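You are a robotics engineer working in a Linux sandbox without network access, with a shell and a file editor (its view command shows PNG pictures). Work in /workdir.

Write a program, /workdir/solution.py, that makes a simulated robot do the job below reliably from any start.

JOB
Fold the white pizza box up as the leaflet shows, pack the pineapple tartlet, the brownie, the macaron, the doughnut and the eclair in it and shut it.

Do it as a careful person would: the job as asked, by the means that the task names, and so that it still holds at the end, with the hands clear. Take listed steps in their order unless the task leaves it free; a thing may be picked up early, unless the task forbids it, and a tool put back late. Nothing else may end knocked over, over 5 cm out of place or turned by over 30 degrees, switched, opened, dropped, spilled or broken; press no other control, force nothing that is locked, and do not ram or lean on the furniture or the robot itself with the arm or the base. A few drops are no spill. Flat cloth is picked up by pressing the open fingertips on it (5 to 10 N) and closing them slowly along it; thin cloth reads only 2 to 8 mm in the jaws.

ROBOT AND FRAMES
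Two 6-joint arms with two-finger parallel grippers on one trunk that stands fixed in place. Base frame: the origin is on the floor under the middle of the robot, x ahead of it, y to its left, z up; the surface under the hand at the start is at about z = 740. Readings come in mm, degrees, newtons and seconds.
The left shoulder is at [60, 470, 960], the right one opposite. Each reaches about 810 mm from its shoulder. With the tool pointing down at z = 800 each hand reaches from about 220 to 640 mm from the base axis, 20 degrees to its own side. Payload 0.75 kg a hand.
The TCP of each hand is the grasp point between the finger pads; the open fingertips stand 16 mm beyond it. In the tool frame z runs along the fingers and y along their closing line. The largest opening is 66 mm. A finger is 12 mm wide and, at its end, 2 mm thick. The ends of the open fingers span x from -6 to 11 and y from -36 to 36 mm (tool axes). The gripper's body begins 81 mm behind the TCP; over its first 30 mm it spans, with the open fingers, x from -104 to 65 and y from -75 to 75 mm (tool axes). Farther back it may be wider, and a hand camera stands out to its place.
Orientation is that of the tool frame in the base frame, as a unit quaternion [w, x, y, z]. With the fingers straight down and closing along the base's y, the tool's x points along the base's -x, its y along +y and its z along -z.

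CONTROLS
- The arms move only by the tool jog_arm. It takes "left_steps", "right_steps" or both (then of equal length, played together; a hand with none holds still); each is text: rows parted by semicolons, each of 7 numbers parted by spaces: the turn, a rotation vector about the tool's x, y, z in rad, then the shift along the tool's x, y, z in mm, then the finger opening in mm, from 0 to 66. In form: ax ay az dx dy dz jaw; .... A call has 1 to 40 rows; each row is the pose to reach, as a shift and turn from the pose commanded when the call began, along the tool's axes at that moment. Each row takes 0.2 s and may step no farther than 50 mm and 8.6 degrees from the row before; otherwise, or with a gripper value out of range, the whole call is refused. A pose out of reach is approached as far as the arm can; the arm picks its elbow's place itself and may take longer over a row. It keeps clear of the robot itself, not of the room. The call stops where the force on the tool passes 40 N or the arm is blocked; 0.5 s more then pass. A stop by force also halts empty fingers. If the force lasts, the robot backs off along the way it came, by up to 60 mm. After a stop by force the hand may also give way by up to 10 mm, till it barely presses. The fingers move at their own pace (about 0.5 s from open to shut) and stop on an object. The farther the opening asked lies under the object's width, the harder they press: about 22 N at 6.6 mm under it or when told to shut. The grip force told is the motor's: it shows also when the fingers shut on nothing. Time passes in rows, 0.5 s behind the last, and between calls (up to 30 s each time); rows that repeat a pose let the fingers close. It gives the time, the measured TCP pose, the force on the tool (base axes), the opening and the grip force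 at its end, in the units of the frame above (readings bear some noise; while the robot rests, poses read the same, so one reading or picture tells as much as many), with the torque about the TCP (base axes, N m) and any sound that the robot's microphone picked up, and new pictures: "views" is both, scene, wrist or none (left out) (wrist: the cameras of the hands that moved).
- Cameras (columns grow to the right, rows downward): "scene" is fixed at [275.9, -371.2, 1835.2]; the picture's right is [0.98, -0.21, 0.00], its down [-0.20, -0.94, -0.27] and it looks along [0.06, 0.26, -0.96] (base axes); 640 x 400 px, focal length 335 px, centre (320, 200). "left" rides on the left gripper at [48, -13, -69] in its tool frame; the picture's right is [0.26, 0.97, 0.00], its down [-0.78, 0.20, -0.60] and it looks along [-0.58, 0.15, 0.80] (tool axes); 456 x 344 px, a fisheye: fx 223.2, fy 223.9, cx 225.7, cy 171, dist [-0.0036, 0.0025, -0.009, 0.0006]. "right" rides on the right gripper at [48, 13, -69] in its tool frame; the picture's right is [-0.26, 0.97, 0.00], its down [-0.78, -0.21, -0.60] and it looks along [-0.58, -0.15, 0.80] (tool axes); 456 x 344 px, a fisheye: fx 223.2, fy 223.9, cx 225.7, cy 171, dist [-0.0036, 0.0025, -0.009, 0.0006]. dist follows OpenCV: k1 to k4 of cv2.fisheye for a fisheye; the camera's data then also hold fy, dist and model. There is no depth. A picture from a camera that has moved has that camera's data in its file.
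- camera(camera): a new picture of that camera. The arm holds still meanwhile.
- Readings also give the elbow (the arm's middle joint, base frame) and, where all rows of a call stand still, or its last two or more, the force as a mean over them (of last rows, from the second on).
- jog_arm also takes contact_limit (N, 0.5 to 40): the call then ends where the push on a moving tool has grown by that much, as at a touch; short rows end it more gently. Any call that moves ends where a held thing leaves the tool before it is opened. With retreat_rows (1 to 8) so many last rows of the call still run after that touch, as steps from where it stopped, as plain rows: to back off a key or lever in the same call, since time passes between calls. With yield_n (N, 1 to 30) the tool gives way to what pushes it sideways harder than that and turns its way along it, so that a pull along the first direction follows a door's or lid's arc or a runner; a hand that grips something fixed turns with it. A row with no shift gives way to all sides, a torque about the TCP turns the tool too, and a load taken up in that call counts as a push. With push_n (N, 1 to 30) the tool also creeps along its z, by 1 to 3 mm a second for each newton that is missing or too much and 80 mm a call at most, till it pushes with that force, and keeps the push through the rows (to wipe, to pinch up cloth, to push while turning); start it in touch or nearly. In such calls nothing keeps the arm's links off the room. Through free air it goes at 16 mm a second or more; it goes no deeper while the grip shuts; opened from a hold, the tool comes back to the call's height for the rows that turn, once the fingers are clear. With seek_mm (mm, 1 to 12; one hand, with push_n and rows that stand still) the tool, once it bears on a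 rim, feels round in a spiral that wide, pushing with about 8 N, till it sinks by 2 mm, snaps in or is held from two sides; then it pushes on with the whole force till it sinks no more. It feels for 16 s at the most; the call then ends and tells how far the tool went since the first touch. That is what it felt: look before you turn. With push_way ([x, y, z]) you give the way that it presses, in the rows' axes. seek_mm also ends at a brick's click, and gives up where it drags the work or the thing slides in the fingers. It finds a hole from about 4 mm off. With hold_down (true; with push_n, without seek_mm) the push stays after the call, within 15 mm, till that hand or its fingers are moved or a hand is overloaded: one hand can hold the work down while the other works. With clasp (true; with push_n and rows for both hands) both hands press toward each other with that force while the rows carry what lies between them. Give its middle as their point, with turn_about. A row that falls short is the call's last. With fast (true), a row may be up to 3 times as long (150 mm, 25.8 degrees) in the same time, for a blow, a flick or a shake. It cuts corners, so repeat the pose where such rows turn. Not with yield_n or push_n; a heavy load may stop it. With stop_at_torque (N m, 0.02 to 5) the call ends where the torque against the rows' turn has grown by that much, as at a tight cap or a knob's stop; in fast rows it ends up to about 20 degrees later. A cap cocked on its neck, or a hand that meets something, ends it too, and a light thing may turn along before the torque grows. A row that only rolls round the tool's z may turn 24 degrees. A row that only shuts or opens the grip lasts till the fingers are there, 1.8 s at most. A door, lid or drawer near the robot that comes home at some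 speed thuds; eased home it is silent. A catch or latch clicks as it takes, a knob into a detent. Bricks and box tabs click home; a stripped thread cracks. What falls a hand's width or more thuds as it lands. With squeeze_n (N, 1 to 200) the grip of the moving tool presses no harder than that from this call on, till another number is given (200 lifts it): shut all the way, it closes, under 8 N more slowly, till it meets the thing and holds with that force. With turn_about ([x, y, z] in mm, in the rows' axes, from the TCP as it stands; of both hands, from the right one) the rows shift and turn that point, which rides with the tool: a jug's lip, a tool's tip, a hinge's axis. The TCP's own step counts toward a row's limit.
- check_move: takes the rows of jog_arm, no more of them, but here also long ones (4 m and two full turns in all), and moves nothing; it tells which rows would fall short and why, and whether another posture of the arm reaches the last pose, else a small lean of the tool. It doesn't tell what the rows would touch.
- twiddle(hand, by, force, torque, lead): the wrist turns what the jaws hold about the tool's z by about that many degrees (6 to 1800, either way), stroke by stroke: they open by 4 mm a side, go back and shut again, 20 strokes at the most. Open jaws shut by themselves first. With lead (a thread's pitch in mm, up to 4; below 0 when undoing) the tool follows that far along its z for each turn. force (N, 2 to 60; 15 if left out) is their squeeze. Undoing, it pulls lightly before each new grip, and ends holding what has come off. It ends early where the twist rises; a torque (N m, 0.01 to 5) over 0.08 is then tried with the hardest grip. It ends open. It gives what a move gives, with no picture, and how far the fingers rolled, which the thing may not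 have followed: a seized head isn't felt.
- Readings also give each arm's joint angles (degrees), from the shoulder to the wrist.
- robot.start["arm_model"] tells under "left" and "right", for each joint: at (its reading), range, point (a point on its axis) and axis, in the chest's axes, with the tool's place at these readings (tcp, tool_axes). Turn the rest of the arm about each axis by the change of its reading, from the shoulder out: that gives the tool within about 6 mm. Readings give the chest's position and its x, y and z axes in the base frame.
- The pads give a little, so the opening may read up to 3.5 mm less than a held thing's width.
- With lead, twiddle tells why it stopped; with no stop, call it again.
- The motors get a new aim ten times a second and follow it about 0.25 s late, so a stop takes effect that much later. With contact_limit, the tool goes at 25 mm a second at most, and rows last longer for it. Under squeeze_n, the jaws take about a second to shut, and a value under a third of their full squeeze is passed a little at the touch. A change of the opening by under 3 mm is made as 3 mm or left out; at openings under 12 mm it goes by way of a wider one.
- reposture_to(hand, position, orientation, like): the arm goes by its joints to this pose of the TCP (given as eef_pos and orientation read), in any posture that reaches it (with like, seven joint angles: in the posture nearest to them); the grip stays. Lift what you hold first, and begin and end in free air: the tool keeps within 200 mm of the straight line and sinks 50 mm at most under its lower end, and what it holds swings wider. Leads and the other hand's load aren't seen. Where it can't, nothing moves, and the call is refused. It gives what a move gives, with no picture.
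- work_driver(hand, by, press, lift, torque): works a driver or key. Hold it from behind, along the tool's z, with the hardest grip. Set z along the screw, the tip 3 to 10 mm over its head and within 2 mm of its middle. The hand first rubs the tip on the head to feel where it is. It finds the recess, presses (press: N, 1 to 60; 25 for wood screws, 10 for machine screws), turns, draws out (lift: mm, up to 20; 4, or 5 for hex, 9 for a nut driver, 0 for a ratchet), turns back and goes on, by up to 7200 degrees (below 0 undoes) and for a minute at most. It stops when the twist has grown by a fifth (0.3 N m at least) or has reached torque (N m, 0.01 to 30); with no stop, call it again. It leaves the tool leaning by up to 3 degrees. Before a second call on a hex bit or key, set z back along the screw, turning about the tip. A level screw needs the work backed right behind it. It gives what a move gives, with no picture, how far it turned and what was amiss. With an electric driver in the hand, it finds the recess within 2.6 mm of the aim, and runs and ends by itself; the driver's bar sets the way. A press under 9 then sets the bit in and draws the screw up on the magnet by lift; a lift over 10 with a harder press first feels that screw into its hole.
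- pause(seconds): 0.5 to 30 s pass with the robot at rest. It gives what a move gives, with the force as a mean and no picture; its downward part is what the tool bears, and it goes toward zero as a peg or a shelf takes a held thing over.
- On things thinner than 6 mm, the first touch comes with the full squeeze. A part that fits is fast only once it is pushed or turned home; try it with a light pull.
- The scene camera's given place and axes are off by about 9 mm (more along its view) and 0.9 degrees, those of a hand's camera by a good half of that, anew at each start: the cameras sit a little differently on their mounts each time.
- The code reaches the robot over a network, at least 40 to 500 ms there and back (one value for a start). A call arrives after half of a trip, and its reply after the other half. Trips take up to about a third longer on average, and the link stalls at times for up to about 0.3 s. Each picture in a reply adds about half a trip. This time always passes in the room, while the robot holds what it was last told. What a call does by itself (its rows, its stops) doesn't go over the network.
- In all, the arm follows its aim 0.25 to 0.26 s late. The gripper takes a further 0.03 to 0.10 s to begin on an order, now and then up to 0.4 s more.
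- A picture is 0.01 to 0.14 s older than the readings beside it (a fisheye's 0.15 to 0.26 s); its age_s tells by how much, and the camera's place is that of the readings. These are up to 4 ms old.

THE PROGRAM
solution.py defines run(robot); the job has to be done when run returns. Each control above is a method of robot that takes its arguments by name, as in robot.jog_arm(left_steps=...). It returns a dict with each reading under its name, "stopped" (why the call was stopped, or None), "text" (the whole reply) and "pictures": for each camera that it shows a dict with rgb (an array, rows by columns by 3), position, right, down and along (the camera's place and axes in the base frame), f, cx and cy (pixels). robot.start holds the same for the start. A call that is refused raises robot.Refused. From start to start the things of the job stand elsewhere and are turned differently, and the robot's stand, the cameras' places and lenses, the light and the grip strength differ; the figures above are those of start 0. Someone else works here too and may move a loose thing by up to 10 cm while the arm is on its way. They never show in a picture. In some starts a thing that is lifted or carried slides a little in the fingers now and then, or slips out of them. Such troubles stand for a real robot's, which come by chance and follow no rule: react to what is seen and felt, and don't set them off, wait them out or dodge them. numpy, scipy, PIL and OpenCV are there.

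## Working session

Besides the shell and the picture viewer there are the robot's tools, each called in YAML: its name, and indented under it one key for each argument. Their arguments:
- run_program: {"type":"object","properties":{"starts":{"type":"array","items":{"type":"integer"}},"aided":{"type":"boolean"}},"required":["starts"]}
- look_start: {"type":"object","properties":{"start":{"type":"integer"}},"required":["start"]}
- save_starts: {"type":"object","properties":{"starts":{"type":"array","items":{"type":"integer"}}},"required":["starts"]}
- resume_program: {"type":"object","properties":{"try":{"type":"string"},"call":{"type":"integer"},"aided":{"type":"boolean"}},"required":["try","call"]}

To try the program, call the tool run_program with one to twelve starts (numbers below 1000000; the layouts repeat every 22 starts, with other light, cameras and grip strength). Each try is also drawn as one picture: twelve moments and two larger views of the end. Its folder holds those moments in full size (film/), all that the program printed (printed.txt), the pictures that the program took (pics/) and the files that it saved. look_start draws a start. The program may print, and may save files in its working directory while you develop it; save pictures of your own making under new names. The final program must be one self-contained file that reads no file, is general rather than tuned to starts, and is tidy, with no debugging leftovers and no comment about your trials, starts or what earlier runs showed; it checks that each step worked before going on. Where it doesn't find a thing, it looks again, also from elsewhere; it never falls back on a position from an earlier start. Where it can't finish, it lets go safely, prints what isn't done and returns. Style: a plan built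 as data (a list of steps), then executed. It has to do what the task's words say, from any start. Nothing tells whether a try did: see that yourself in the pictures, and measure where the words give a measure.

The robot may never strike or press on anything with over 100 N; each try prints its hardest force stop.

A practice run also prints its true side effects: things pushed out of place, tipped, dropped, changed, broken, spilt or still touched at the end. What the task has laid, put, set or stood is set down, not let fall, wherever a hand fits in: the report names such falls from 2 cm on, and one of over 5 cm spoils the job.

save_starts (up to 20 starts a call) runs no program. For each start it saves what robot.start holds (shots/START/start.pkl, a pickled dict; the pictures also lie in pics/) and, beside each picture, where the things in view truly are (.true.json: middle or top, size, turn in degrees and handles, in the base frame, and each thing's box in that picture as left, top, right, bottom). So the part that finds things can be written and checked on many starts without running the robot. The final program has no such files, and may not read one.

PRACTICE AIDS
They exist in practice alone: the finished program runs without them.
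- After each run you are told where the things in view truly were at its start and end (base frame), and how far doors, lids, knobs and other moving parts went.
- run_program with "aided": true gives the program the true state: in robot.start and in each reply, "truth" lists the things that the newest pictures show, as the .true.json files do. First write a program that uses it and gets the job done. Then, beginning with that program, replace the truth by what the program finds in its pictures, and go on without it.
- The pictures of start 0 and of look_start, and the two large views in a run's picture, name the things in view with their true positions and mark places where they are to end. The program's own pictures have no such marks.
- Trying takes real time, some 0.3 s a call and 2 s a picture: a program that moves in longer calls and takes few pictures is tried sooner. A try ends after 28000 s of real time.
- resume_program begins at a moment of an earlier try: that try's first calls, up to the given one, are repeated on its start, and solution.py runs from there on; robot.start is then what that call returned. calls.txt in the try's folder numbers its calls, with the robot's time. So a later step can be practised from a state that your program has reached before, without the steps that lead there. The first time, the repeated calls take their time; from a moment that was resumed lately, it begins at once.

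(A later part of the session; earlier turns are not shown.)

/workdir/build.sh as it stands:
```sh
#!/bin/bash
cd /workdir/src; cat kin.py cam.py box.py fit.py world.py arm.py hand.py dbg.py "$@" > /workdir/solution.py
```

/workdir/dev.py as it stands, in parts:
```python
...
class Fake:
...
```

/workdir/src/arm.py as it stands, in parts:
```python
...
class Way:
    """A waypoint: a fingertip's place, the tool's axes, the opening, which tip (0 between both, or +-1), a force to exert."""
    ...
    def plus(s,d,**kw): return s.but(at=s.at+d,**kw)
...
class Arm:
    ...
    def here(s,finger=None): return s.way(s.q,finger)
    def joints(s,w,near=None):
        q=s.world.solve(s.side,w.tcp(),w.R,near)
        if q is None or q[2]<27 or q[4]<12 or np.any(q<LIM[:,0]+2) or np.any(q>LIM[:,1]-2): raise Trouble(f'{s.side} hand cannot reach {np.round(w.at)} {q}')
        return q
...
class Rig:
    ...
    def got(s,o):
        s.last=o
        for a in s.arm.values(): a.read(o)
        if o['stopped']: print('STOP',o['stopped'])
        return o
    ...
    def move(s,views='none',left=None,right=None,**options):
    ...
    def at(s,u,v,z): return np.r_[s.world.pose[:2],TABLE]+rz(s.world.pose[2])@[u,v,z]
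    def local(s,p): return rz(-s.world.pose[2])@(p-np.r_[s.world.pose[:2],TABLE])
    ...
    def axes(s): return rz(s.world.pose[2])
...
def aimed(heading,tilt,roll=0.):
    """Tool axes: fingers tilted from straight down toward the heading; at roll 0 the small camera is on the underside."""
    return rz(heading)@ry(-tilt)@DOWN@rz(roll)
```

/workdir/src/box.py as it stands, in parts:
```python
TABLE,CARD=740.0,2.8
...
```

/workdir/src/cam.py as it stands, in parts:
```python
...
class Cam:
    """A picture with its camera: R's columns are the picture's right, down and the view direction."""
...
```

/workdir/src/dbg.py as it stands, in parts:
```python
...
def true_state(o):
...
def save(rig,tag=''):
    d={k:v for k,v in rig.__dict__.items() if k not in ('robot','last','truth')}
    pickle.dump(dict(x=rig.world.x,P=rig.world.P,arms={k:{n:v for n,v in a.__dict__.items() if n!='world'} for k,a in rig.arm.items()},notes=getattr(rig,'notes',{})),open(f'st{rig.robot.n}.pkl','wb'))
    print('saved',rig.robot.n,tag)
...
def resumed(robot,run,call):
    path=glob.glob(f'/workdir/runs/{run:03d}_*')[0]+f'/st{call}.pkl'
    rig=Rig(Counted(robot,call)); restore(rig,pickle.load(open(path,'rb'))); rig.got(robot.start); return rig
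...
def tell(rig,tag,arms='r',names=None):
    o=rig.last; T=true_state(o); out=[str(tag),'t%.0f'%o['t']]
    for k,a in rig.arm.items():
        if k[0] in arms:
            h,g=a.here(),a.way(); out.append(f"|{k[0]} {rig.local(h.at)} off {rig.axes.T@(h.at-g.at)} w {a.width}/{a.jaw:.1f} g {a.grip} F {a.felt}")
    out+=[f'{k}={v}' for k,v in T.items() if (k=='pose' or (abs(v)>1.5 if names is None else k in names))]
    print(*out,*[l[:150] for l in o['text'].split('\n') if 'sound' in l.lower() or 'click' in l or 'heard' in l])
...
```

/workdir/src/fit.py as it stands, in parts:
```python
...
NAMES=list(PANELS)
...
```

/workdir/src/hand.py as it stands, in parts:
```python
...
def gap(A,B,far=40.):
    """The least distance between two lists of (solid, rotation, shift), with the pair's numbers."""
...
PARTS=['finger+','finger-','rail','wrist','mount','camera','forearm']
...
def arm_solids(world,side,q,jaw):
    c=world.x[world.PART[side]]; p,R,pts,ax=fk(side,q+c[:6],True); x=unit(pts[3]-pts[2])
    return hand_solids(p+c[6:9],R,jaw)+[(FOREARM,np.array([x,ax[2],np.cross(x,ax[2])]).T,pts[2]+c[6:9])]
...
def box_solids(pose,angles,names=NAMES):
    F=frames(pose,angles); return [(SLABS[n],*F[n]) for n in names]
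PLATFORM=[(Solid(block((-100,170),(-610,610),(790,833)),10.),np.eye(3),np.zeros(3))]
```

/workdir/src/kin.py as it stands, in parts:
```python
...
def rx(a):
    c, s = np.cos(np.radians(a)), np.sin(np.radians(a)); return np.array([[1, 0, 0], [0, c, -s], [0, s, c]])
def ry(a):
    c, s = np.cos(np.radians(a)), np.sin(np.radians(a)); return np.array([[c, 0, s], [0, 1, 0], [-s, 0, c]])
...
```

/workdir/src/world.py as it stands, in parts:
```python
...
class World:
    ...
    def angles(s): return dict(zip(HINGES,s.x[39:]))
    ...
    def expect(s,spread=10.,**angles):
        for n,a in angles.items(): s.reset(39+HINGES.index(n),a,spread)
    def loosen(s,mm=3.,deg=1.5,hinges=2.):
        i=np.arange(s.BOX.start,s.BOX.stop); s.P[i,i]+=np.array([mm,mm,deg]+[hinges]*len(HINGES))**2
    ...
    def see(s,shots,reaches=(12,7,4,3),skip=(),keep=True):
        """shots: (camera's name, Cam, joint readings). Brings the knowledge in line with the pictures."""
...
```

resume_program:
  try: "022_start10"
  call: 8
  aided: true

```text
start 10: the program ran to its end; ended at 44 s after 8 calls; force stops 0; side effects: none; picture: runs/026_start10/film.png
truly, at the start (base frame, mm): white pizza box middle [426.0, -47.0, 741.0], turned 176.0 degrees; pineapple tartlet middle [353.0, 271.0, 756.0], turned -76.0 degrees; white pizza box inside top [426.0, -49.0, 743.0], turned 176.0 degrees; brownie middle [329.0, 370.0, 755.0], turned -64.0 degrees; macaron middle [433.0, 284.0, 756.0], turned -76.0 degrees; doughnut middle [508.0, 310.0, 754.0], turned -76.0 degrees; eclair middle [449.0, 397.0, 755.0], turned -68.0 degrees; white pizza box right side middle [299.0, -37.0, 741.0], turned to 0.0 degrees (shut 90.0, open 0.0); white pizza box right front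 ear middle [310.0, 95.0, 741.0], turned to -0.0 degrees (shut 90.0, open 0.0); white pizza box front wall middle [436.0, 85.0, 741.0], turned to -0.0 degrees (shut 90.0, open 0.0); white pizza box wall top middle [439.0, 113.0, 741.0], turned to -0.0 degrees (shut 90.0, open 0.0); white pizza box right back ear middle [289.0, -169.0, 741.0], turned to 0.0 degrees (shut 90.0, open 0.0); white pizza box inner wall middle [441.0, 142.0, 741.0], turned to 0.0 degrees (shut 90.0, open 0.0); baking tray middle [417.0, 338.0, 746.0], turned -76.0 degrees; white pizza box back wall middle [416.0, -179.0, 741.0], turned to -0.0 degrees (shut 90.0, open 0.0); white pizza box left side middle [553.0, -57.0, 741.0], turned to 0.0 degrees (shut 90.0, open 0.0)
truly, at the end (base frame, mm): white pizza box middle [395.0, -96.0, 741.0], turned -180.0 degrees; pineapple tartlet middle [353.0, 271.0, 756.0], turned -76.0 degrees; white pizza box inside top [395.0, -98.0, 743.0], turned -180.0 degrees; brownie middle [329.0, 370.0, 755.0], turned -64.0 degrees; macaron middle [433.0, 284.0, 756.0], turned -76.0 degrees; doughnut middle [508.0, 310.0, 754.0], turned -76.0 degrees; eclair middle [449.0, 397.0, 755.0], turned -68.0 degrees; white pizza box right side middle [268.0, -97.0, 747.0], turned to 12.7 degrees (shut 90.0, open 0.0); white pizza box right back ear middle [270.0, -229.0, 747.0], turned to 0.1 degrees (shut 90.0, open 0.0); white pizza box back wall middle [396.0, -229.0, 741.0], turned to 0.1 degrees (shut 90.0, open 0.0); white pizza box inner wall middle [393.0, 93.0, 742.0], turned to 0.0 degrees (shut 90.0, open 0.0); white pizza box wall top middle [394.0, 65.0, 742.0], turned to 0.4 degrees (shut 90.0, open 0.0); white pizza box front wall middle [394.0,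 36.0, 742.0], turned to 0.1 degrees (shut 90.0, open 0.0); white pizza box right front ear middle [268.0, 35.0, 747.0], turned to 0.1 degrees (shut 90.0, open 0.0); white pizza box right lid wing middle [280.0, -360.0, 742.0], turned to 0.1 degrees (shut 90.0, open 0.0); white pizza box lid middle [397.0, -356.0, 742.0], turned to -0.0 degrees (shut 90.0, open 0.0)
truly, parts that move: white pizza box right side turns from 90 (shut) to 0 (open) degrees: 0 at the start, 0 to 25.7 on the way, 12.7 at the end; white pizza box right front ear turns from 90 (shut) to 0 (open) degrees: -0 at the start, -0 to 0.1 on the way, 0.1 at the end; white pizza box front wall turns from 90 (shut) to 0 (open) degrees: -0 at the start, -0 to 0.2 on the way, 0.1 at the end; white pizza box wall top turns from 90 (shut) to 0 (open) degrees: -0 at the start, -0 to 0.5 on the way, 0.4 at the end; white pizza box right back ear turns from 90 (shut) to 0 (open) degrees: 0 at the start, 0 to 0.1 on the way, 0.1 at the end; white pizza box inner wall turns from 90 (shut) to 0 (open) degrees: 0 at the start, 0 to 0 on the way, 0 at the end; white pizza box back wall turns from 90 (shut) to 0 (open) degrees: -0 at the start, -0 to 0.1 on the way, 0.1 at the end; white pizza box left side turns from 90 (shut) to 0 (open) degrees: 0 at the start, 0 to 0 on the way, 0 at the end
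seen [395.5 -97.   -0.5] {} [(74, np.float64(0.81))] [390.0, -94.0, 742.0, 0.0, 0]
pinch th 0.0 w 59.8/60.0 g 10.1 in -91.4 2.6 F [-11.1  -1.8  24.8] [389.0, -93.0, 741.0, 0.0, 0]
-0.5 th 2.7 w 59.5/59.8 g 12.4 in -92.7 2.5 F [-13.7  -6.4  23.6] [389.0, -93.0, 741.0, 0.0, 0]
9.6 th 14.5 w 59.1/59.6 g 11.5 in -91.8 2.6 F [-12.7  -5.7  21.2] [390.0, -93.0, 741.0, 0.0, 0]
19.0 th 25.7 w 58.1/59.2 g 11.2 in -91.9 3.0 F [-12.4  -3.5  20.7] [390.0, -93.0, 741.0, 0.0, 0]
34 th 12.7 w 36.8/57.9 g 0.0 in -96.1 3.6 F [-10.2  -5.3  12.2] [395.0, -96.0, 741.0, 0.0, 0]
```

```bash
cd /workdir && cat > src/e11.py <<'EOF'
def glance(rig,reaches=(10,6,4,3)):
    o=rig.last; cams,ms=rig.world.see([(k,Cam(p),rig.arm[k].q) for k,p in o['pictures'].items()],reaches)
    print('seen',rig.world.pose,{k:round(v) for k,v in rig.world.angles.items() if abs(v)>2},[(len(m['weight']),round(m['weight'].mean(),2)) for m in ms if m],true_state(o).get('pose'))
def run(robot):
    rig=resumed(robot,22,8); W=rig.world; side='right'; arm=rig.arm[side]; s=-1; v=-60; name='sideN'; Lw=51.2
    rig.move(left=Way([380,150,860],aimed(-45,5),66,free=True))
    R=lambda a:rig.axes@ry(-s*a)@aimed(0,0,-90)
    a=11.; N=22; a0=-3
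    def pin(al,w,X=0.,N=N,**kw):
        X=max(0,X-N*np.sin(np.radians(max(al,0))))
        return Way(rig.at(s*(101.6-a),v,CARD+max(0,1.8*np.sin(np.radians(al)))),R(al),w,s,rig.axes@[-s*X,0,-N],**kw)
    rig.move(right=pin(a0,66,N=0).plus([0,0,25],free=True,rest=2),views='wrist',squeeze_n=200); W.loosen(6,1,0); glance(rig)
    rig.move(right=[pin(a0,66,N=0).plus([0,0,6]),pin(a0,66,N=0,speed=25),pin(a0,66)])
    def t(tag):
        th=true_state(rig.last)[name]; i,o=rig.local(arm.here(s).at),rig.local(arm.here(-s).at)
        print(f'{tag} th {th} w {arm.width}/{arm.jaw:.1f} g {arm.grip} in {i[0]:.1f} {i[2]:.1f} F {arm.felt}',true_state(rig.last)['pose'])
    def fit(theta,depth=None,al=None):
        t=np.radians(theta); E=np.array([-Lw*np.cos(t)-1.4*np.sin(t)-a,Lw*np.sin(t)-1.4*np.cos(t)-1.4]); r=np.hypot(*E); d=np.arctan2(E[1],-E[0])
        if depth is None: depth=r*np.sin(d-np.radians(al))
        x=np.arcsin(min(depth/r,1)); return depth,np.degrees(d-x),r*np.cos(x)-.098*depth-2.
    for top in (26,60):
        th=true_state(rig.last)[name]; depth=fit(th,al=-2.6)[0]
        rig.move(right=pin(a0,60,9,pinch=True,rest=3),squeeze_n=13); t('pinch')
        for part in np.array_split(np.r_[th+np.array([.5,1,1.5,2.5]),np.arange(th+4,top+1,2)],3):
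            rig.move(right=[pin(*fit(x,depth)[1:],9,pinch=True) for x in part]); t('want %.0f al %.0f'%(part[-1],fit(part[-1],depth)[1]))
        rig.move(right=[pin(fit(top,depth)[1],66,rest=1),pin(a0,66)],squeeze_n=200); t('open'); save(rig)
    for top in (80,100,115,130):
        th=true_state(rig.last)[name]; depth=fit(th,al=-2)[0]
        def pose(x):
            d,al,w=fit(x,depth)
            return (al,w) if al<50 else (50,max(fit(x,al=50)[2],12))
        for part in np.array_split(np.linspace(th,top,18),3):
            rig.move(right=[pin(*pose(x)) for x in part]); t('want %.0f al %.0f'%(part[-1],pose(part[-1])[0]))
        rig.move(right=[pin(pose(top)[0]*.7,66,rest=1),pin(-2,66)]); t('open'); save(rig)
    rig.move(right=[pin(-2,66,N=0),pin(-2,66,N=0).plus([0,0,70],rest=2)],views='wrist'); t('away')
    W.expect(10,**{name:true_state(rig.last)[name]}); W.loosen(3,1,0); glance(rig); save(rig)
    rig.got(rig.robot.pause(seconds=10)); t('later')
EOF
./build.sh e11.py; python -c "import solution"
```

```text
(no output)
```

resume_program:
  try: "022_start10"
  call: 8
  aided: true

```text
start 10: the program crashed; ended at 70 s after 20 calls; force stops 1, the hardest at 40 N; side effects: none; picture: runs/027_start10/film.png
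truly, at the start (base frame, mm): white pizza box middle [426.0, -47.0, 741.0], turned 176.0 degrees; pineapple tartlet middle [353.0, 271.0, 756.0], turned -76.0 degrees; white pizza box inside top [426.0, -49.0, 743.0], turned 176.0 degrees; brownie middle [329.0, 370.0, 755.0], turned -64.0 degrees; macaron middle [433.0, 284.0, 756.0], turned -76.0 degrees; doughnut middle [508.0, 310.0, 754.0], turned -76.0 degrees; eclair middle [449.0, 397.0, 755.0], turned -68.0 degrees; white pizza box right side middle [299.0, -37.0, 741.0], turned to 0.0 degrees (shut 90.0, open 0.0); white pizza box right front ear middle [310.0, 95.0, 741.0], turned to -0.0 degrees (shut 90.0, open 0.0); white pizza box front wall middle [436.0, 85.0, 741.0], turned to -0.0 degrees (shut 90.0, open 0.0); white pizza box wall top middle [439.0, 113.0, 741.0], turned to -0.0 degrees (shut 90.0, open 0.0); white pizza box right back ear middle [289.0, -169.0, 741.0], turned to 0.0 degrees (shut 90.0, open 0.0); white pizza box inner wall middle [441.0, 142.0, 741.0], turned to 0.0 degrees (shut 90.0, open 0.0); baking tray middle [417.0, 338.0, 746.0], turned -76.0 degrees; white pizza box back wall middle [416.0, -179.0, 741.0], turned to -0.0 degrees (shut 90.0, open 0.0); white pizza box left side middle [553.0, -57.0, 741.0], turned to 0.0 degrees (shut 90.0, open 0.0)
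truly, at the end (base frame, mm): white pizza box middle [400.0, -96.0, 741.0], turned 177.0 degrees; pineapple tartlet middle [353.0, 271.0, 756.0], turned -76.0 degrees; white pizza box inside top [400.0, -98.0, 743.0], turned 177.0 degrees; brownie middle [329.0, 370.0, 755.0], turned -64.0 degrees; macaron middle [433.0, 284.0, 756.0], turned -76.0 degrees; doughnut middle [508.0, 310.0, 754.0], turned -76.0 degrees; eclair middle [449.0, 397.0, 755.0], turned -68.0 degrees; white pizza box right side middle [276.0, -89.0, 752.0], turned to 24.4 degrees (shut 90.0, open 0.0); white pizza box right back ear middle [269.0, -221.0, 752.0], turned to 0.1 degrees (shut 90.0, open 0.0); white pizza box back wall middle [394.0, -228.0, 742.0], turned to 0.2 degrees (shut 90.0, open 0.0); white pizza box inner wall middle [410.0, 93.0, 742.0], turned to -0.0 degrees (shut 90.0, open 0.0); white pizza box wall top middle [409.0, 65.0, 742.0], turned to 0.4 degrees (shut 90.0, open 0.0); white pizza box front wall middle [407.0, 36.0, 742.0], turned to 0.3 degrees (shut 90.0, open 0.0); white pizza box right front ear middle [283.0, 43.0, 752.0], turned to 0.1 degrees (shut 90.0, open 0.0); white pizza box right lid wing middle [270.0, -352.0, 742.0], turned to 0.2 degrees (shut 90.0, open 0.0); white pizza box lid middle [387.0, -355.0, 742.0], turned to -0.2 degrees (shut 90.0, open 0.0)
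truly, parts that move: white pizza box right side turns from 90 (shut) to 0 (open) degrees: 0 at the start, 0 to 53.1 on the way, 24.4 at the end; white pizza box right front ear turns from 90 (shut) to 0 (open) degrees: -0 at the start, -0 to 0.2 on the way, 0.1 at the end; white pizza box front wall turns from 90 (shut) to 0 (open) degrees: -0 at the start, -0 to 0.4 on the way, 0.3 at the end; white pizza box wall top turns from 90 (shut) to 0 (open) degrees: -0 at the start, -0 to 0.5 on the way, 0.4 at the end; white pizza box right back ear turns from 90 (shut) to 0 (open) degrees: 0 at the start, 0 to 0.1 on the way, 0.1 at the end; white pizza box inner wall turns from 90 (shut) to 0 (open) degrees: 0 at the start, 0 to 0 on the way, -0 at the end; white pizza box back wall turns from 90 (shut) to 0 (open) degrees: -0 at the start, -0 to 0.2 on the way, 0.2 at the end; white pizza box left side turns from 90 (shut) to 0 (open) degrees: 0 at the start, 0 to 0 on the way, 0 at the end
1 9.4 9.2] [396.0, -94.0, 741.0, -1.0, 0]
saved 16 
pinch th 7.8 w 45.1/60.0 g 10.7 in -94.6 3.4 F [-6.8 -2.7  4.5] [402.0, -97.0, 741.0, -1.0, 0]
want 21 al 9 th 19.3 w 44.8/58.5 g 11.7 in -94.1 4.3 F [-6.6 -7.6 21.1] [402.0, -97.0, 741.0, -1.0, 0]
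want 41 al 26 th 36.0 w 44.8/56.5 g 11.1 in -93.2 5.3 F [-4.5 -7.8 18.1] [402.0, -97.0, 741.0, -1.0, 0]
want 61 al 43 th 53.1 w 44.4/53.7 g 11.6 in -92.1 5.8 F [-6.4 -8.8 20.6] [402.0, -97.0, 741.0, -1.0, 0]
open th 22.4 w 65.8/66.0 g 0.2 in -89.4 3.0 F [10.3  9.4  5.9] [403.0, -96.0, 741.0, -2.0, 0]
saved 21 
want 39 al 12 th 22.3 w 52.8/52.7 g 0.0 in -95.2 2.7 F [-11.7 -11.2  24.9] [397.0, -97.0, 741.0, -2.0, 0]
want 60 al 28 th 31.8 w 49.3/49.7 g 0.1 in -95.7 3.1 F [-11.3  -9.7  21.5] [397.0, -97.0, 741.0, -2.0, 0]
want 80 al 46 th 49.1 w 47.9/45.9 g 10.9 in -96.1 3.8 F [-14.3 -11.3  24.4] [397.0, -97.0, 741.0, -2.0, 0]
open th 22.0 w 65.8/66.0 g 0.5 in -92.0 3.2 F [6.3 9.3 9.1] [402.0, -98.0, 741.0, -3.0, 0]
saved 25 
want 45 al 17 th 21.2 w 53.2/52.1 g 0.0 in -96.1 3.0 F [-10.9  -9.5  24. ] [398.0, -98.0, 741.0, -3.0, 0]
want 72 al 40 th 43.7 w 48.6/47.5 g 7.4 in -96.6 3.5 F [-12.6  -7.4  21.9] [397.0, -98.0, 741.0, -3.0, 0]
STOP stopped in row 6 (right hand): the force on the tool passed its limit at 40 N (the readings are from after the stop); the commanded pose is now the measured one
Traceback (most recent call last):
  File "solution.py", line 528, in run
    rig.move(right=[pin(*pose(x)) for x in part]); t('want %.0f al %.0f'%(part[-1],pose(part[-1])[0]))
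    ~~~~~~~~^^^^^^^^^^^^^^^^^^^^^^^^^^^^^^^^^^^^^
  File "solution.py", line 383, in move
    raise Stopped(o['text'][:600])
<run_path>.Stopped: t: 70.2
left_eef_pos: [376.3, 156.9, 883.3]
left_orientation: [0.033, 0.384, 0.923, -0.01]
left_ft_force: [5.2, -4.7, 2.1]
left_torque: [0.15, 0.16, 0.01]
left_width: 66.1
left_finger_force: 0.0
left_joint angles: [44.9, 21.2, 0.0, 95.7, -0.4, 59.2, -0.1]
left_elbow: [176.0, 354.0, 1218.1]
right_eef_pos: [294.7, -150.1, 781.9]
right_orientation: [-0.31, -0.616, 0.647, 0.325]
right_ft_force: [7.0, 4.4, -0.1]
right_torque: [-0.05, 0.28, 0.06]
right_width: 35.3
right_finger_force: 0.0
right_joint angles: [38.3, 52.6, 0.0, 77.7, 31.9, 94.4, -59.8]
right_elbow: [274.9, -299.9, 1095.0]
right joints
```

```bash
cd /workdir && head -c 1200 $(ls -d runs/* | tail -1)/printed.txt; sed -i "s/raise Stopped(o\['text'\]\[:600\])/raise Stopped(o['stopped'] or 'a row fell short')/" src/arm.py
```

```text
seen [395.5 -97.1  -0.6] {} [(74, np.float64(0.81))] [390.0, -94.0, 742.0, 0.0, 0]
pinch th 0.0 w 60.2/60.0 g 12.7 in -92.8 2.9 F [-14.2  -4.4  24. ] [388.0, -93.0, 741.0, 0.0, 0]
want 6 al 2 th 6.0 w 59.8/60.1 g 11.9 in -90.1 2.8 F [-13.2  -8.2  21.6] [391.0, -93.0, 741.0, 0.0, 0]
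want 16 al 11 th 16.0 w 59.1/59.7 g 12.8 in -89.8 2.9 F [-5.8 -2.8 19.3] [391.0, -93.0, 741.0, 0.0, 0]
want 26 al 19 th 24.6 w 53.5/58.9 g 9.5 in -95.3 3.1 F [-4.2 -1.7 18.5] [391.0, -93.0, 741.0, 0.0, 0]
open th 6.7 w 65.8/66.0 g 0.1 in -92.4 2.7 F [4.1 9.4 9.2] [396.0, -94.0, 741.0, -1.0, 0]
saved 16 
pinch th 7.8 w 45.1/60.0 g 10.7 in -94.6 3.4 F [-6.8 -2.7  4.5] [402.0, -97.0, 741.0, -1.0, 0]
want 21 al 9 th 19.3 w 44.8/58.5 g 11.7 in -94.1 4.3 F [-6.6 -7.6 21.1] [402.0, -97.0, 741.0, -1.0, 0]
want 41 al 26 th 36.0 w 44.8/56.5 g 11.1 in -93.2 5.3 F [-4.5 -7.8 18.1] [402.0, -97.0, 741.0, -1.0, 0]
want 61 al 43 th 53.1 w 44.4/53.7 g 11.6 in -92.1 5.8 F [-6.4 -8.8 20.6] [402.0, -97.0, 741.0, -1.0, 0]
open th 22.4 w 65.8/66.0 g 0.2 in -89.4 3.0 F [10.3  9.4  5.9] [403.0, -96.0, 741.0, -2.0, 0]
saved 21 
want 39 al 12 th 22.3 w 52.8/52.7 g 0.0 in -95.2 2.7 F [-11.7 -11.2  24.9] [397.0, -97.0, 741.0, -2.0,
```

View /workdir/runs/027_start10/film.png

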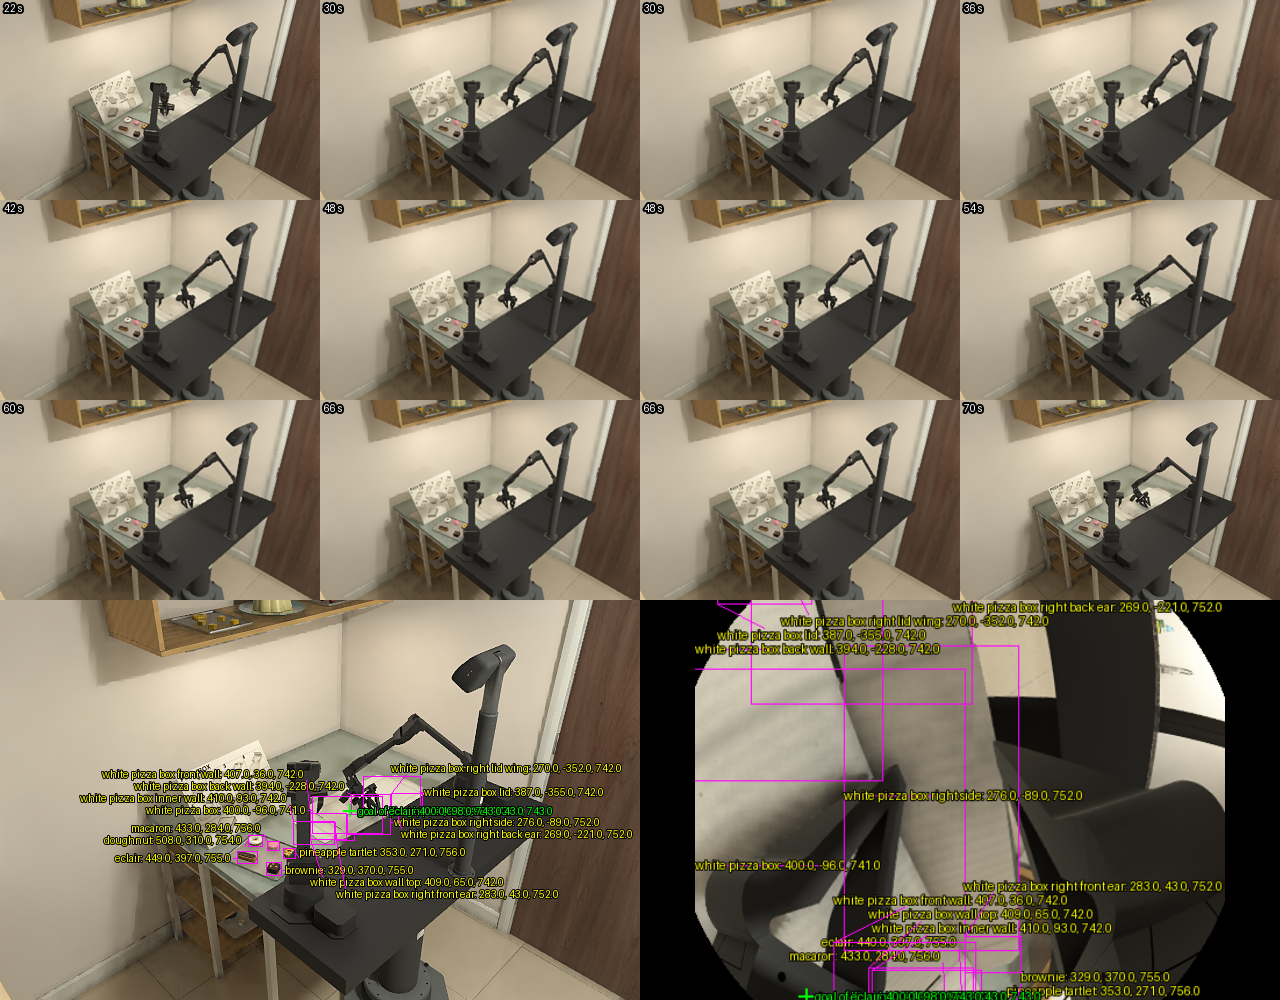

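```bash
cd /workdir
cat >> dev.py <<'EOF'
def canon(pose=(390,-100,0)):
    rig=Rig(Fake()); rig.world.x[36:39]=pose; return rig
def solids(rig,side,w):
    try: return arm_solids(rig.world,side,rig.arm[side].joints(w),w.jaw)
    except Trouble: return None
def audit(rig,frames_,skip={},far=40):
    """frames_: list of (ways dict, angles). skip: side -> (parts, panels) allowed to touch. Worst gaps."""
    worst={}
    def note(k,d,what):
        if what is not None and (k not in worst or d<worst[k][0]): worst[k]=(round(float(d)),)+what
    for n,(ways,ang) in enumerate(frames_):
        S={k:solids(rig,k,w) for k,w in ways.items()}
        for k,v in S.items():
            if v is None: note(k+' reach',-99,(n,)); continue
            q=rig.arm[k].joints(ways[k]); note(k+' q3',q[2],(n,)); note(k+' q5',min(q[4],126-q[4]),(n,))
            d,i,j=gap(v,PLATFORM,far); note(k+' platform',d,i is not None and (PARTS[i],n) or None)
            note(k+' table',min((s.points@R.T+t)[:,2].min() for s,R,t in v[2:])-TABLE,(n,))
            names=[x for x in NAMES if x not in skip.get(k,())]
            d,i,j=gap(v[:2],box_solids(rig.world.pose,ang,names),far); note(k+' fingers',d,i is not None and (PARTS[i],names[j],n) or None)
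            d,i,j=gap(v[2:],box_solids(rig.world.pose,ang),far); note(k+' body',d,i is not None and (PARTS[i+2],NAMES[j],n) or None)
        if len(S)==2 and all(v is not None for v in S.values()):
            d,i,j=gap(S['left'],S['right'],far); note('hands',d,i is not None and (PARTS[i],PARTS[j],n) or None)
    return worst
EOF
python - <<'EOF'
from dev import *
import time,itertools
rig=canon()
def push(s,v,th,side=0,roll=-90):
    t=np.radians(th); lean=np.interp(th,[0,60,120,175],[-5,-5,5,5])
    return Way(rig.at(s*(101.6+48*np.cos(t)),v,max(0,48*np.sin(t))),rig.axes@ry(-s*lean)@rx(side)@aimed(0,0,roll),50,-s*np.sign(-roll))
for s,name in((-1,'sideN'),(1,'sideF')):
  for h,tl,r in ((-70,30,0),(-80,30,0),(-80,30,90),(-60,25,0),(-90,35,0)):
   for roll in (-90,90):
    hold=Way(rig.at(0,75,CARD),aimed(h,tl,r),14)
    t0=time.time()
    print(name,h,tl,r,roll,audit(rig,[({'left':hold,'right':push(s,-80,th,10,roll)},{name:th}) for th in (0,45,90,130,170)],{'left':['base'],'right':[name,'base']}),round(time.time()-t0,1))
EOF
```

```text
sideN -70 30 0 -90 {'left q3': (82, 4), 'left q5': (23, 0), 'left table': (37, 0), 'left fingers': (12, 'finger+', 'front', 4), 'left body': (9, 'camera', 'fearN', 3), 'right q3': (106, 4), 'right q5': (19, 0), 'right platform': (12, 'rail', 0), 'right table': (63, 0), 'right fingers': (11, 'finger+', 'bearN', 3), 'hands': (11, 'mount', 'mount', 3)} 0.0
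sideN -70 30 0 90 {'left q3': (82, 4), 'left q5': (23, 0), 'left table': (37, 0), 'left fingers': (12, 'finger+', 'front', 4), 'left body': (9, 'camera', 'fearN', 3), 'right q3': (107, 4), 'right q5': (18, 0), 'right platform': (12, 'rail', 0), 'right table': (78, 0), 'right fingers': (10, 'finger-', 'bearN', 0)} 0.1
sideN -80 30 0 -90 {'left q3': (80, 4), 'left q5': (29, 4), 'left table': (37, 0), 'left fingers': (12, 'finger+', 'front', 0), 'left body': (17, 'rail', 'fearN', 2), 'right q3': (106, 4), 'right q5': (19, 0), 'right platform': (12, 'rail', 0), 'right table': (63, 0), 'right fingers': (11, 'finger+', 'bearN', 3), 'hands': (13, 'mount', 'mount', 3)} 0.1
sideN -80 30 0 90 {'left q3': (80, 4), 'left q5': (29, 4), 'left table': (37, 0), 'left fingers': (12, 'finger+', 'front', 0), 'left body': (17, 'rail', 'fearN', 2), 'right q3': (107, 4), 'right q5': (18, 0), 'right platform': (12, 'rail', 0), 'right table': (78, 0), 'right fingers': (10, 'finger-', 'bearN', 0)} 0.0
sideN -80 30 90 -90 {'left q3': (81, 4), 'left q5': (28, 4), 'left table': (49, 4), 'left fingers': (7, 'finger-', 'front', 0), 'left body': (26, 'rail', 'fearN', 3), 'right q3': (106, 4), 'right q5': (19, 0), 'right platform': (12, 'rail', 0), 'right table': (63, 0), 'right fingers': (11, 'finger+', 'bearN', 3), 'hands': (37, 'rail', 'mount', 4)} 0.0
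sideN -80 30 90 90 {'left q3': (81, 4), 'left q5': (28, 4), 'left table': (49, 4), 'left fingers': (7, 'finger-', 'front', 0), 'left body': (26, 'rail', 'fearN', 3), 'right q3': (107, 4), 'right q5': (18, 0), 'right platform': (12, 'rail', 0), 'right table': (78, 0), 'right fingers': (10, 'finger-', 'bearN', 0)} 0.0
sideN -60 25 0 -90 {'left q3': (78, 4), 'left q5': (29, 0), 'left table': (45, 0), 'left fingers': (11, 'finger+', 'front', 0), 'left body': (5, 'camera', 'fearN', 3), 'right q3': (106, 4), 'right q5': (19, 0), 'right platform': (12, 'rail', 0), 'right table': (63, 0), 'right fingers': (11, 'finger+', 'bearN', 3), 'hands': (3, 'mount', 'mount', 4)} 0.1
sideN -60 25 0 90 {'left q3': (78, 4), 'left q5': (29, 0), 'left table': (45, 0), 'left fingers': (11, 'finger+', 'front', 0), 'left body': (5, 'camera', 'fearN', 3), 'right q3': (107, 4), 'right q5': (18, 0), 'right platform': (12, 'rail', 0), 'right table': (78, 0), 'right fingers': (10, 'finger-', 'bearN', 0), 'hands': (39, 'mount', 'camera', 3)} 0.1
sideN -90 35 0 -90 {'left q3': (80, 0), 'left q5': (32, 4), 'left table': (29, 0), 'left fingers': (12, 'finger+', 'front', 0), 'left body': (21, 'rail', 'fearN', 3), 'right q3': (106, 4), 'right q5': (19, 0), 'right platform': (12, 'rail', 0), 'right table': (63, 0), 'right fingers': (11, 'finger+', 'bearN', 3), 'hands': (25, 'mount', 'mount', 4)} 0.1
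sideN -90 35 0 90 {'left q3': (80, 0), 'left q5': (32, 4), 'left table': (29, 0), 'left fingers': (12, 'finger+', 'front', 0), 'left body': (21, 'rail', 'fearN', 3), 'right q3': (107, 4), 'right q5': (18, 0), 'right platform': (12, 'rail', 0), 'right table': (78, 0), 'right fingers': (10, 'finger-', 'bearN', 0)} 0.0
sideF -70 30 0 -90 {'left q3': (82, 4), 'left q5': (23, 0), 'left table': (37, 0), 'left fingers': (12, 'finger+', 'front', 4), 'left body': (25, 'camera', 'top', 0), 'right q3': (66, 0), 'right q5': (34, 4), 'right table': (63, 0), 'right fingers': (11, 'finger-', 'bearF', 3), 'hands': (12, 'mount', 'mount', 4)} 0.0
sideF -70 30 0 90 {'left q3': (82, 4), 'left q5': (23, 0), 'left table': (37, 0), 'left fingers': (12, 'finger+', 'front', 4), 'left body': (25, 'camera', 'top', 0), 'right q3': (67, 0), 'right q5': (34, 4), 'right table': (78, 0), 'right fingers': (10, 'finger+', 'bearF', 0)} 0.0
sideF -80 30 0 -90 {'left q3': (80, 4), 'left q5': (29, 4), 'left table': (37, 0), 'left fingers': (12, 'finger+', 'front', 0), 'left body': (26, 'camera', 'top', 4), 'right q3': (66, 0), 'right q5': (34, 4), 'right table': (63, 0), 'right fingers': (11, 'finger-', 'bearF', 3), 'hands': (15, 'mount', 'mount', 3)} 0.0
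sideF -80 30 0 90 {'left q3': (80, 4), 'left q5': (29, 4), 'left table': (37, 0), 'left fingers': (12, 'finger+', 'front', 0), 'left body': (26, 'camera', 'top', 4), 'right q3': (67, 0), 'right q5': (34, 4), 'right table': (78, 0), 'right fingers': (10, 'finger+', 'bearF', 0)} 0.0
sideF -80 30 90 -90 {'left q3': (81, 4), 'left q5': (28, 4), 'left table': (49, 4), 'left fingers': (7, 'finger-', 'front', 0), 'left body': (18, 'camera', 'fearF', 3), 'right q3': (66, 0), 'right q5': (34, 4), 'right table': (63, 0), 'right fingers': (11, 'finger-', 'bearF', 3), 'hands': (37, 'rail', 'mount', 4)} 0.0
sideF -80 30 90 90 {'left q3': (81, 4), 'left q5': (28, 4), 'left table': (49, 4), 'left fingers': (7, 'finger-', 'front', 0), 'left body': (18, 'camera', 'fearF', 3), 'right q3': (67, 0), 'right q5': (34, 4), 'right table': (78, 0), 'right fingers': (10, 'finger+', 'bearF', 0)} 0.0
sideF -60 25 0 -90 {'left q3': (78, 4), 'left q5': (29, 0), 'left table': (45, 0), 'left fingers': (11, 'finger+', 'front', 0), 'left body': (32, 'camera', 'top', 0), 'right q3': (66, 0), 'right q5': (34, 4), 'right table': (63, 0), 'right fingers': (11, 'finger-', 'bearF', 3), 'hands': (3, 'mount', 'mount', 4)} 0.0
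sideF -60 25 0 90 {'left q3': (78, 4), 'left q5': (29, 0), 'left table': (45, 0), 'left fingers': (11, 'finger+', 'front', 0), 'left body': (32, 'camera', 'top', 0), 'right q3': (67, 0), 'right q5': (34, 4), 'right table': (78, 0), 'right fingers': (10, 'finger+', 'bearF', 0), 'hands': (34, 'mount', 'camera', 3)} 0.0
sideF -90 35 0 -90 {'left q3': (80, 0), 'left q5': (32, 4), 'left table': (29, 0), 'left fingers': (12, 'finger+', 'front', 0), 'left body': (21, 'rail', 'fearF', 3), 'right q3': (66, 0), 'right q5': (34, 4), 'right table': (63, 0), 'right fingers': (11, 'finger-', 'bearF', 3), 'hands': (25, 'mount', 'mount', 4)} 0.0
sideF -90 35 0 90 {'left q3': (80, 0), 'left q5': (32, 4), 'left table': (29, 0), 'left fingers': (12, 'finger+', 'front', 0), 'left body': (21, 'rail', 'fearF', 3), 'right q3': (67, 0), 'right q5': (34, 4), 'right table': (78, 0), 'right fingers': (10, 'finger+', 'bearF', 0)} 0.0
```

```bash
cd /workdir && cat > src/e12.py <<'EOF'
def glance(rig,reaches=(10,6,4,3)):
    o=rig.last; cams,ms=rig.world.see([(k,Cam(p),rig.arm[k].q) for k,p in o['pictures'].items()],reaches)
    print('seen',rig.world.pose,{k:round(v) for k,v in rig.world.angles.items() if abs(v)>2},[(len(m['weight']),round(m['weight'].mean(),2)) for m in ms if m],true_state(o).get('pose'))
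def sin(a): return np.sin(np.radians(a))
def cos(a): return np.cos(np.radians(a))
def run(robot):
    rig=resumed(robot,22,8); W=rig.world; side='right'; arm=rig.arm[side]; s=-1; v=-75; name='sideN'; Lw=51.2
    def push(th,d,P=0.,A=0.,out=0.,**kw):
        lean=np.interp(th,[60,120],[-5,5]); along=np.array([-cos(th),sin(th)]); normal=np.array([sin(th),cos(th)])
        pad=min(90+lean-5.6,180); down=np.array([cos(max(pad,th)),-sin(max(pad,th))])
        p=Lw*along-1.4*normal+d*down+[-out,1.4]; f=P*normal-A*along
        return Way(rig.at(s*(101.6-p[0]),v,max(p[1],0)+.8),rig.axes@ry(-s*lean)@rx(10)@aimed(0,0,90),50,s,rig.axes@[-s*f[0],0,f[1]],**kw)
    hold=lambda N,**kw:Way(rig.at(0,75,CARD+1),rig.axes@aimed(-80,30,90),0,0,(0,0,-N),**kw)
    rig.move(right=push(0,0,out=5).plus([0,0,25],free=True,rest=2),left=hold(0).plus([0,0,25],free=True),views='wrist'); W.loosen(3,1,0); glance(rig)
    rig.move(left=[hold(0,speed=40),hold(24)],right=[push(0,0,out=5,speed=40)]); tell(rig,'held','lr')
    th=0
    for top in (45,90,110,130,150,170):
        d=min(12,Lw*sin(th)) if th else 0
        rig.move(right=[push(th,d,out=5),push(th,d,A=16 if th<40 else 0,speed=20)]); tell(rig,'bite')
        for part in np.array_split(np.r_[th+1,th+2,np.arange(th+4,top,4),top],2):
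            rig.move(right=[push(x,d,P=min((x-th)*.3,8),A=np.interp(x,[20,70],[16,0])) for x in part]); tell(rig,'want %.0f'%part[-1],'lr')
        rest=.565*top-7.5
        rig.move(right=[push(x,d,out=o) for x,o in zip(np.linspace(top,rest-5,6)[1:],(0,0,3,6,12))]); tell(rig,'off'); save(rig)
        th=true_state(rig.last)[name]
    rig.got(rig.robot.pause(seconds=10)); tell(rig,'later')
EOF
./build.sh e12.py; python -c "import solution"
```

```text
(no output)
```

resume_program:
  try: "022_start10"
  call: 8
  aided: true

```text
start 10: the program ran to its end; ended at 110 s after 27 calls; force stops 0; side effects: sweets box is still touched; picture: runs/028_start10/film.png
truly, at the start (base frame, mm): white pizza box middle [426.0, -47.0, 741.0], turned 176.0 degrees; pineapple tartlet middle [353.0, 271.0, 756.0], turned -76.0 degrees; white pizza box inside top [426.0, -49.0, 743.0], turned 176.0 degrees; brownie middle [329.0, 370.0, 755.0], turned -64.0 degrees; macaron middle [433.0, 284.0, 756.0], turned -76.0 degrees; doughnut middle [508.0, 310.0, 754.0], turned -76.0 degrees; eclair middle [449.0, 397.0, 755.0], turned -68.0 degrees; white pizza box right side middle [299.0, -37.0, 741.0], turned to 0.0 degrees (shut 90.0, open 0.0); white pizza box right front ear middle [310.0, 95.0, 741.0], turned to -0.0 degrees (shut 90.0, open 0.0); white pizza box front wall middle [436.0, 85.0, 741.0], turned to -0.0 degrees (shut 90.0, open 0.0); white pizza box wall top middle [439.0, 113.0, 741.0], turned to -0.0 degrees (shut 90.0, open 0.0); white pizza box right back ear middle [289.0, -169.0, 741.0], turned to 0.0 degrees (shut 90.0, open 0.0); white pizza box inner wall middle [441.0, 142.0, 741.0], turned to 0.0 degrees (shut 90.0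, open 0.0); baking tray middle [417.0, 338.0, 746.0], turned -76.0 degrees; white pizza box back wall middle [416.0, -179.0, 741.0], turned to -0.0 degrees (shut 90.0, open 0.0); white pizza box left side middle [553.0, -57.0, 741.0], turned to 0.0 degrees (shut 90.0, open 0.0)
truly, at the end (base frame, mm): white pizza box middle [390.0, -93.0, 741.0], turned 180.0 degrees; pineapple tartlet middle [353.0, 271.0, 756.0], turned -76.0 degrees; white pizza box inside top [390.0, -95.0, 743.0], turned 180.0 degrees; brownie middle [329.0, 370.0, 755.0], turned -64.0 degrees; macaron middle [433.0, 284.0, 756.0], turned -76.0 degrees; doughnut middle [508.0, 310.0, 754.0], turned -76.0 degrees; eclair middle [449.0, 397.0, 755.0], turned -68.0 degrees; white pizza box front wall middle [390.0, 39.0, 742.0], turned to 0.0 degrees (shut 90.0, open 0.0); white pizza box wall top middle [390.0, 68.0, 742.0], turned to 0.4 degrees (shut 90.0, open 0.0); white pizza box inner wall middle [390.0, 96.0, 742.0], turned to -0.0 degrees (shut 90.0, open 0.0); white pizza box right front ear middle [263.0, 40.0, 742.0], turned to 0.1 degrees (shut 90.0, open 0.0); white pizza box right side middle [262.0, -93.0, 741.0], turned to 0.0 degrees (shut 90.0, open 0.0); white pizza box left side middle [517.0, -94.0, 742.0], turned to 0.0 degrees (shut 90.0, open 0.0); white pizza box right back ear middle [262.0, -225.0, 742.0], turned to 0.1 degrees (shut 90.0, open 0.0); white pizza box back wall middle [389.0, -225.0, 741.0], turned to 0.0 degrees (shut 90.0, open 0.0); white pizza box right lid wing middle [272.0, -356.0, 742.0], turned to 0.1 degrees (shut 90.0, open 0.0)
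truly, parts that move: white pizza box right side turns from 90 (shut) to 0 (open) degrees: 0 at the start, 0 to 0 on the way, 0 at the end; white pizza box right front ear turns from 90 (shut) to 0 (open) degrees: -0 at the start, -0 to 0.1 on the way, 0.1 at the end; white pizza box front wall turns from 90 (shut) to 0 (open) degrees: -0 at the start, -0 to -0 on the way, 0 at the end; white pizza box wall top turns from 90 (shut) to 0 (open) degrees: -0 at the start, -0 to 0.5 on the way, 0.4 at the end; white pizza box right back ear turns from 90 (shut) to 0 (open) degrees: 0 at the start, 0 to 0.1 on the way, 0.1 at the end; white pizza box inner wall turns from 90 (shut) to 0 (open) degrees: 0 at the start, 0 to 0 on the way, -0 at the end; white pizza box back wall turns from 90 (shut) to 0 (open) degrees: -0 at the start, -0 to -0 on the way, 0 at the end; white pizza box left side turns from 90 (shut) to 0 (open) degrees: 0 at the start, 0 to 0 on the way, 0 at the end
: [385.9, -8.0, 754.4]
left_orientation: [0.249, 0.965, 0.077, 0.013]
left_ft_force: [2.0, -2.0, 26.3]
left_torque: [-0.18, -0.24, -0.05]
left_width: 0.0
left_finger_force: 25.8
left_joint angles: [50.6, 47.5, 0.0, 81.6, 31.4, 29.4, -145.0]
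left_elbow: [225.8, 268.1, 1118.9]
right_eef_pos: [206.7, -187.1, 853.1]
right_orientation: [-0.05, 0.701, 0.711, 0.026]
right_ft_force: [1.3, 1.7, 6.9]
right_torque: [-0.29, 0.17, 0.13]
right_width: 51.1
right_finger_force: 0.1
right_join
bite t74 |r [-209.8  -87.4   97.3] off [-57.  -12.4  96.5] w 51.1/50.0 g 0.1 F [1.3 1.7 6.9] pose=[390.0, -93.0, 741.0, 0.0, 0]
want 72 t79 |l [ 0.1 77.7  2.4] off [ 0.1  2.7 -1.4] w 0.0/0.0 g 25.6 F [ 1.  -1.4 24.6] |r [-183.3  -85.2  135.8] off [-64.5 -10.2  85.3] w 51.1/50.0 g 0.1 F [-6.8 -8.4 -1. ] pose=[390.0, -93.0, 741.0, 0.0, 0]
want 150 t84 |l [ 0.1 77.7  2.4] off [ 0.1  2.7 -1.4] w 0.0/0.0 g 25.4 F [ 2.1 -1.1 24.9] |r [-132.5  -85.1  100.6] off [-74.5 -10.1  71.6] w 51.1/50.0 g 0.0 F [-6.7 -6.1  3.5] pose=[390.0, -93.0, 741.0, 0.0, 0]
off t86 |r [-201.7  -84.   136.6] off [-71.2  -9.   86.1] w 51.1/50.0 g 0.1 F [ 6.1 10.3 -1.3] pose=[390.0, -93.0, 741.0, 0.0, 0]
saved 30 
TEXT t: 87.2
left_eef_pos: [385.9, -8.0, 754.4]
left_orientation: [0.249, 0.965, 0.077, 0.013]
left_ft_force: [1.3, -1.9, 24.7]
left_torque: [-0.2, -0.2, 0.03]
left_width: 0.0
left_finger_force: 26.0
left_joint angles: [50.6, 47.5, 0.0, 81.6, 31.4, 29.4, -145.0]
left_elbow: [225.8, 268.1, 1118.9]
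right_eef_pos: [188.5, -192.2, 853.5]
right_orientation: [-0.053, 0.694, 0.718, 0.002]
right_ft_force: [1.7, 1.8, 5.8]
right_torque: [-0.25, 0.15, 0.01]
right_width: 51.1
right_finger_force: 0.0
right_joint 
bite t87 |r [-228.3  -93.9   98.3] off [-75.5 -18.9  97.5] w 51.1/50.0 g 0.0 F [1.7 1.8 5.8] pose=[390.0, -93.0, 741.0, 0.0, 0]
want 84 t92 |l [ 0.1 77.7  2.4] off [ 0.1  2.7 -1.4] w 0.0/0.0 g 25.8 F [ 0.8 -1.8 24.4] |r [-191.4  -90.2  140.1] off [-83.1 -15.2  87.1] w 51.1/50.0 g 0.0 F [-7.6 -8.8 -1.9] pose=[390.0, -93.0, 741.0, 0.0, 0]
want 170 t98 |l [ 0.  77.7  2.4] off [ 0.   2.7 -1.4] w 0.0/0.0 g 25.1 F [ 1.7 -2.3 25.6] |r [-148.9  -90.4   87.9] off [-97.4 -15.4  75.4] w 51.1/50.0 g 0.1 F [2.3 1.9 3.8] pose=[390.0, -93.0, 741.0, 0.0, 0]
off t100 |r [-207.7  -89.1  143.4] off [-86.9 -14.1  90.5] w 51.1/50.0 g 0.1 F [ 6.9  8.9 -1.5] pose=[390.0, -93.0, 741.0, 0.0, 0]
saved 34 
later t110 |r [-208.9  -90.1  143.5] off [-88.2 -15.1  90.6] w 51.1/50.0 g 0.1 F [ 5.6  6.5 -1.6] pose=[390.0, -93.0, 741.0, 0.0, 0]
```

```bash
cd /workdir && head -c 2500 $(ls -d runs/* | tail -1)/printed.txt
```

```text
seen [396.  -95.3  -0.5] {} [(50, np.float64(0.81)), (105, np.float64(0.75))] [390.0, -94.0, 742.0, 0.0, 0]
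held t34 |l [ 0.2 77.4  2.4] off [ 0.2  2.4 -1.4] w 0.0/0.0 g 25.7 F [ 3.2 -2.2 24.7] |r [-158.5  -77.     0.8] off [-0.7 -2.   0. ] w 51.1/50.0 g 0.1 F [ 0.2 -0.4  6.1] pose=[390.0, -94.0, 741.0, 0.0, 0]
bite t36 |r [-137.5  -72.4    6. ] off [15.3  2.6  5.2] w 51.1/50.0 g 0.1 F [-6.6 -6.7  3.5] pose=[390.0, -93.0, 741.0, 0.0, 0]
want 20 t38 |l [ 0.2 77.5  2.4] off [ 0.2  2.5 -1.4] w 0.0/0.0 g 25.6 F [ 2.6 -3.8 23.7] |r [-132.8  -71.1   25.3] off [17.4  3.9  6.9] w 51.1/50.0 g 0.2 F [ 0.7  1.6 -8.8] pose=[390.0, -93.0, 741.0, 0.0, 0]
want 45 t40 |l [ 0.2 77.6  2.4] off [ 0.2  2.6 -1.4] w 0.0/0.0 g 25.6 F [ 3.2 -3.2 24.9] |r [-127.6  -74.8   42.5] off [11.2  0.2  5.1] w 51.1/50.0 g 0.0 F [-2.4 -1.1 -8.6] pose=[390.0, -93.0, 741.0, 0.0, 0]
off t43 |r [-163.2  -73.5   14.5] off [0.6 1.5 2.2] w 51.1/50.0 g 0.1 F [2.3 2.4 5.2] pose=[390.0, -93.0, 741.0, 0.0, 0]
saved 14 
TEXT t: 43.6
left_eef_pos: [386.0, -8.1, 754.4]
left_orientation: [0.249, 0.965, 0.076, 0.012]
left_ft_force: [2.0, -2.6, 24.7]
left_torque: [-0.17, -0.22, -0.05]
left_width: 0.0
left_finger_force: 25.2
left_joint angles: [50.6, 47.5, 0.0, 81.6, 31.3, 29.4, -145.0]
left_elbow: [225.8, 268.1, 1118.9]
right_eef_pos: [253.5, -179.1, 771.2]
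right_orientation: [-0.043, 0.73, 0.677, 0.082]
right_ft_force: [3.4, 2.8, 4.8]
right_torque: [-0.19, 0.23, 0.02]
right_width: 51.1
right_finger_force: 0.2
right_join
bite t44 |r [-164.1  -73.9   14. ] off [-11.3   1.1  13.2] w 51.1/50.0 g 0.2 F [3.4 2.8 4.8] pose=[390.0, -93.0, 741.0, 0.0, 0]
want 44 t47 |l [ 0.2 77.6  2.4] off [ 0.2  2.6 -1.4] w 0.0/0.0 g 26.0 F [ 1.9 -2.7 24.9] |r [-157.2  -78.1   45.5] off [-17.8  -3.1   8.7] w 51.1/50.0 g 0.1 F [-2.  -1.3 -8.7] pose=[390.0, -93.0, 741.0, 0.0, 0]
want 90 t50 |l [ 0.2 77.6  2.4] off [ 0.2  2.6 -1.4] w 0.0/0.0 g 25.2 F [ 2.1 -2.8 24. ] |r [-123.3  -78.9   60. ] off [-20.3  -3.9   6.6] w 51.1/50.0 g 0.0 F [-8.3 -7.7  1. ] pose=[390.0, -93.0, 741.0, 0.0, 0]
off t52 |r [-183.6  -81.3   37.7] off [-29.   -6.3   4.9] w 51.1/50.0 g 0.1 F [2.1 2.3 5.1] pose=[390.0, -93.0, 741.0, 0.0, 0]
saved 18 
TEXT t: 52.8
left_eef_pos: [386.0, -8.1, 754.4]
left_orientation: [0.249, 0.965, 0.076, 0.012]
left_ft_force: [1.2, -2.6, 24.8]
left_torque: [-0.19, -0.23, -0.03]
left_width: 0.0
left_finger_force: 26.1
left_joint angles: [50.6, 47.5, 0.0, 81.6, 31.3, 29.4, -145.0]
left_elbow: [225.8, 268.1, 1118.9]
right_eef_pos: [23
```

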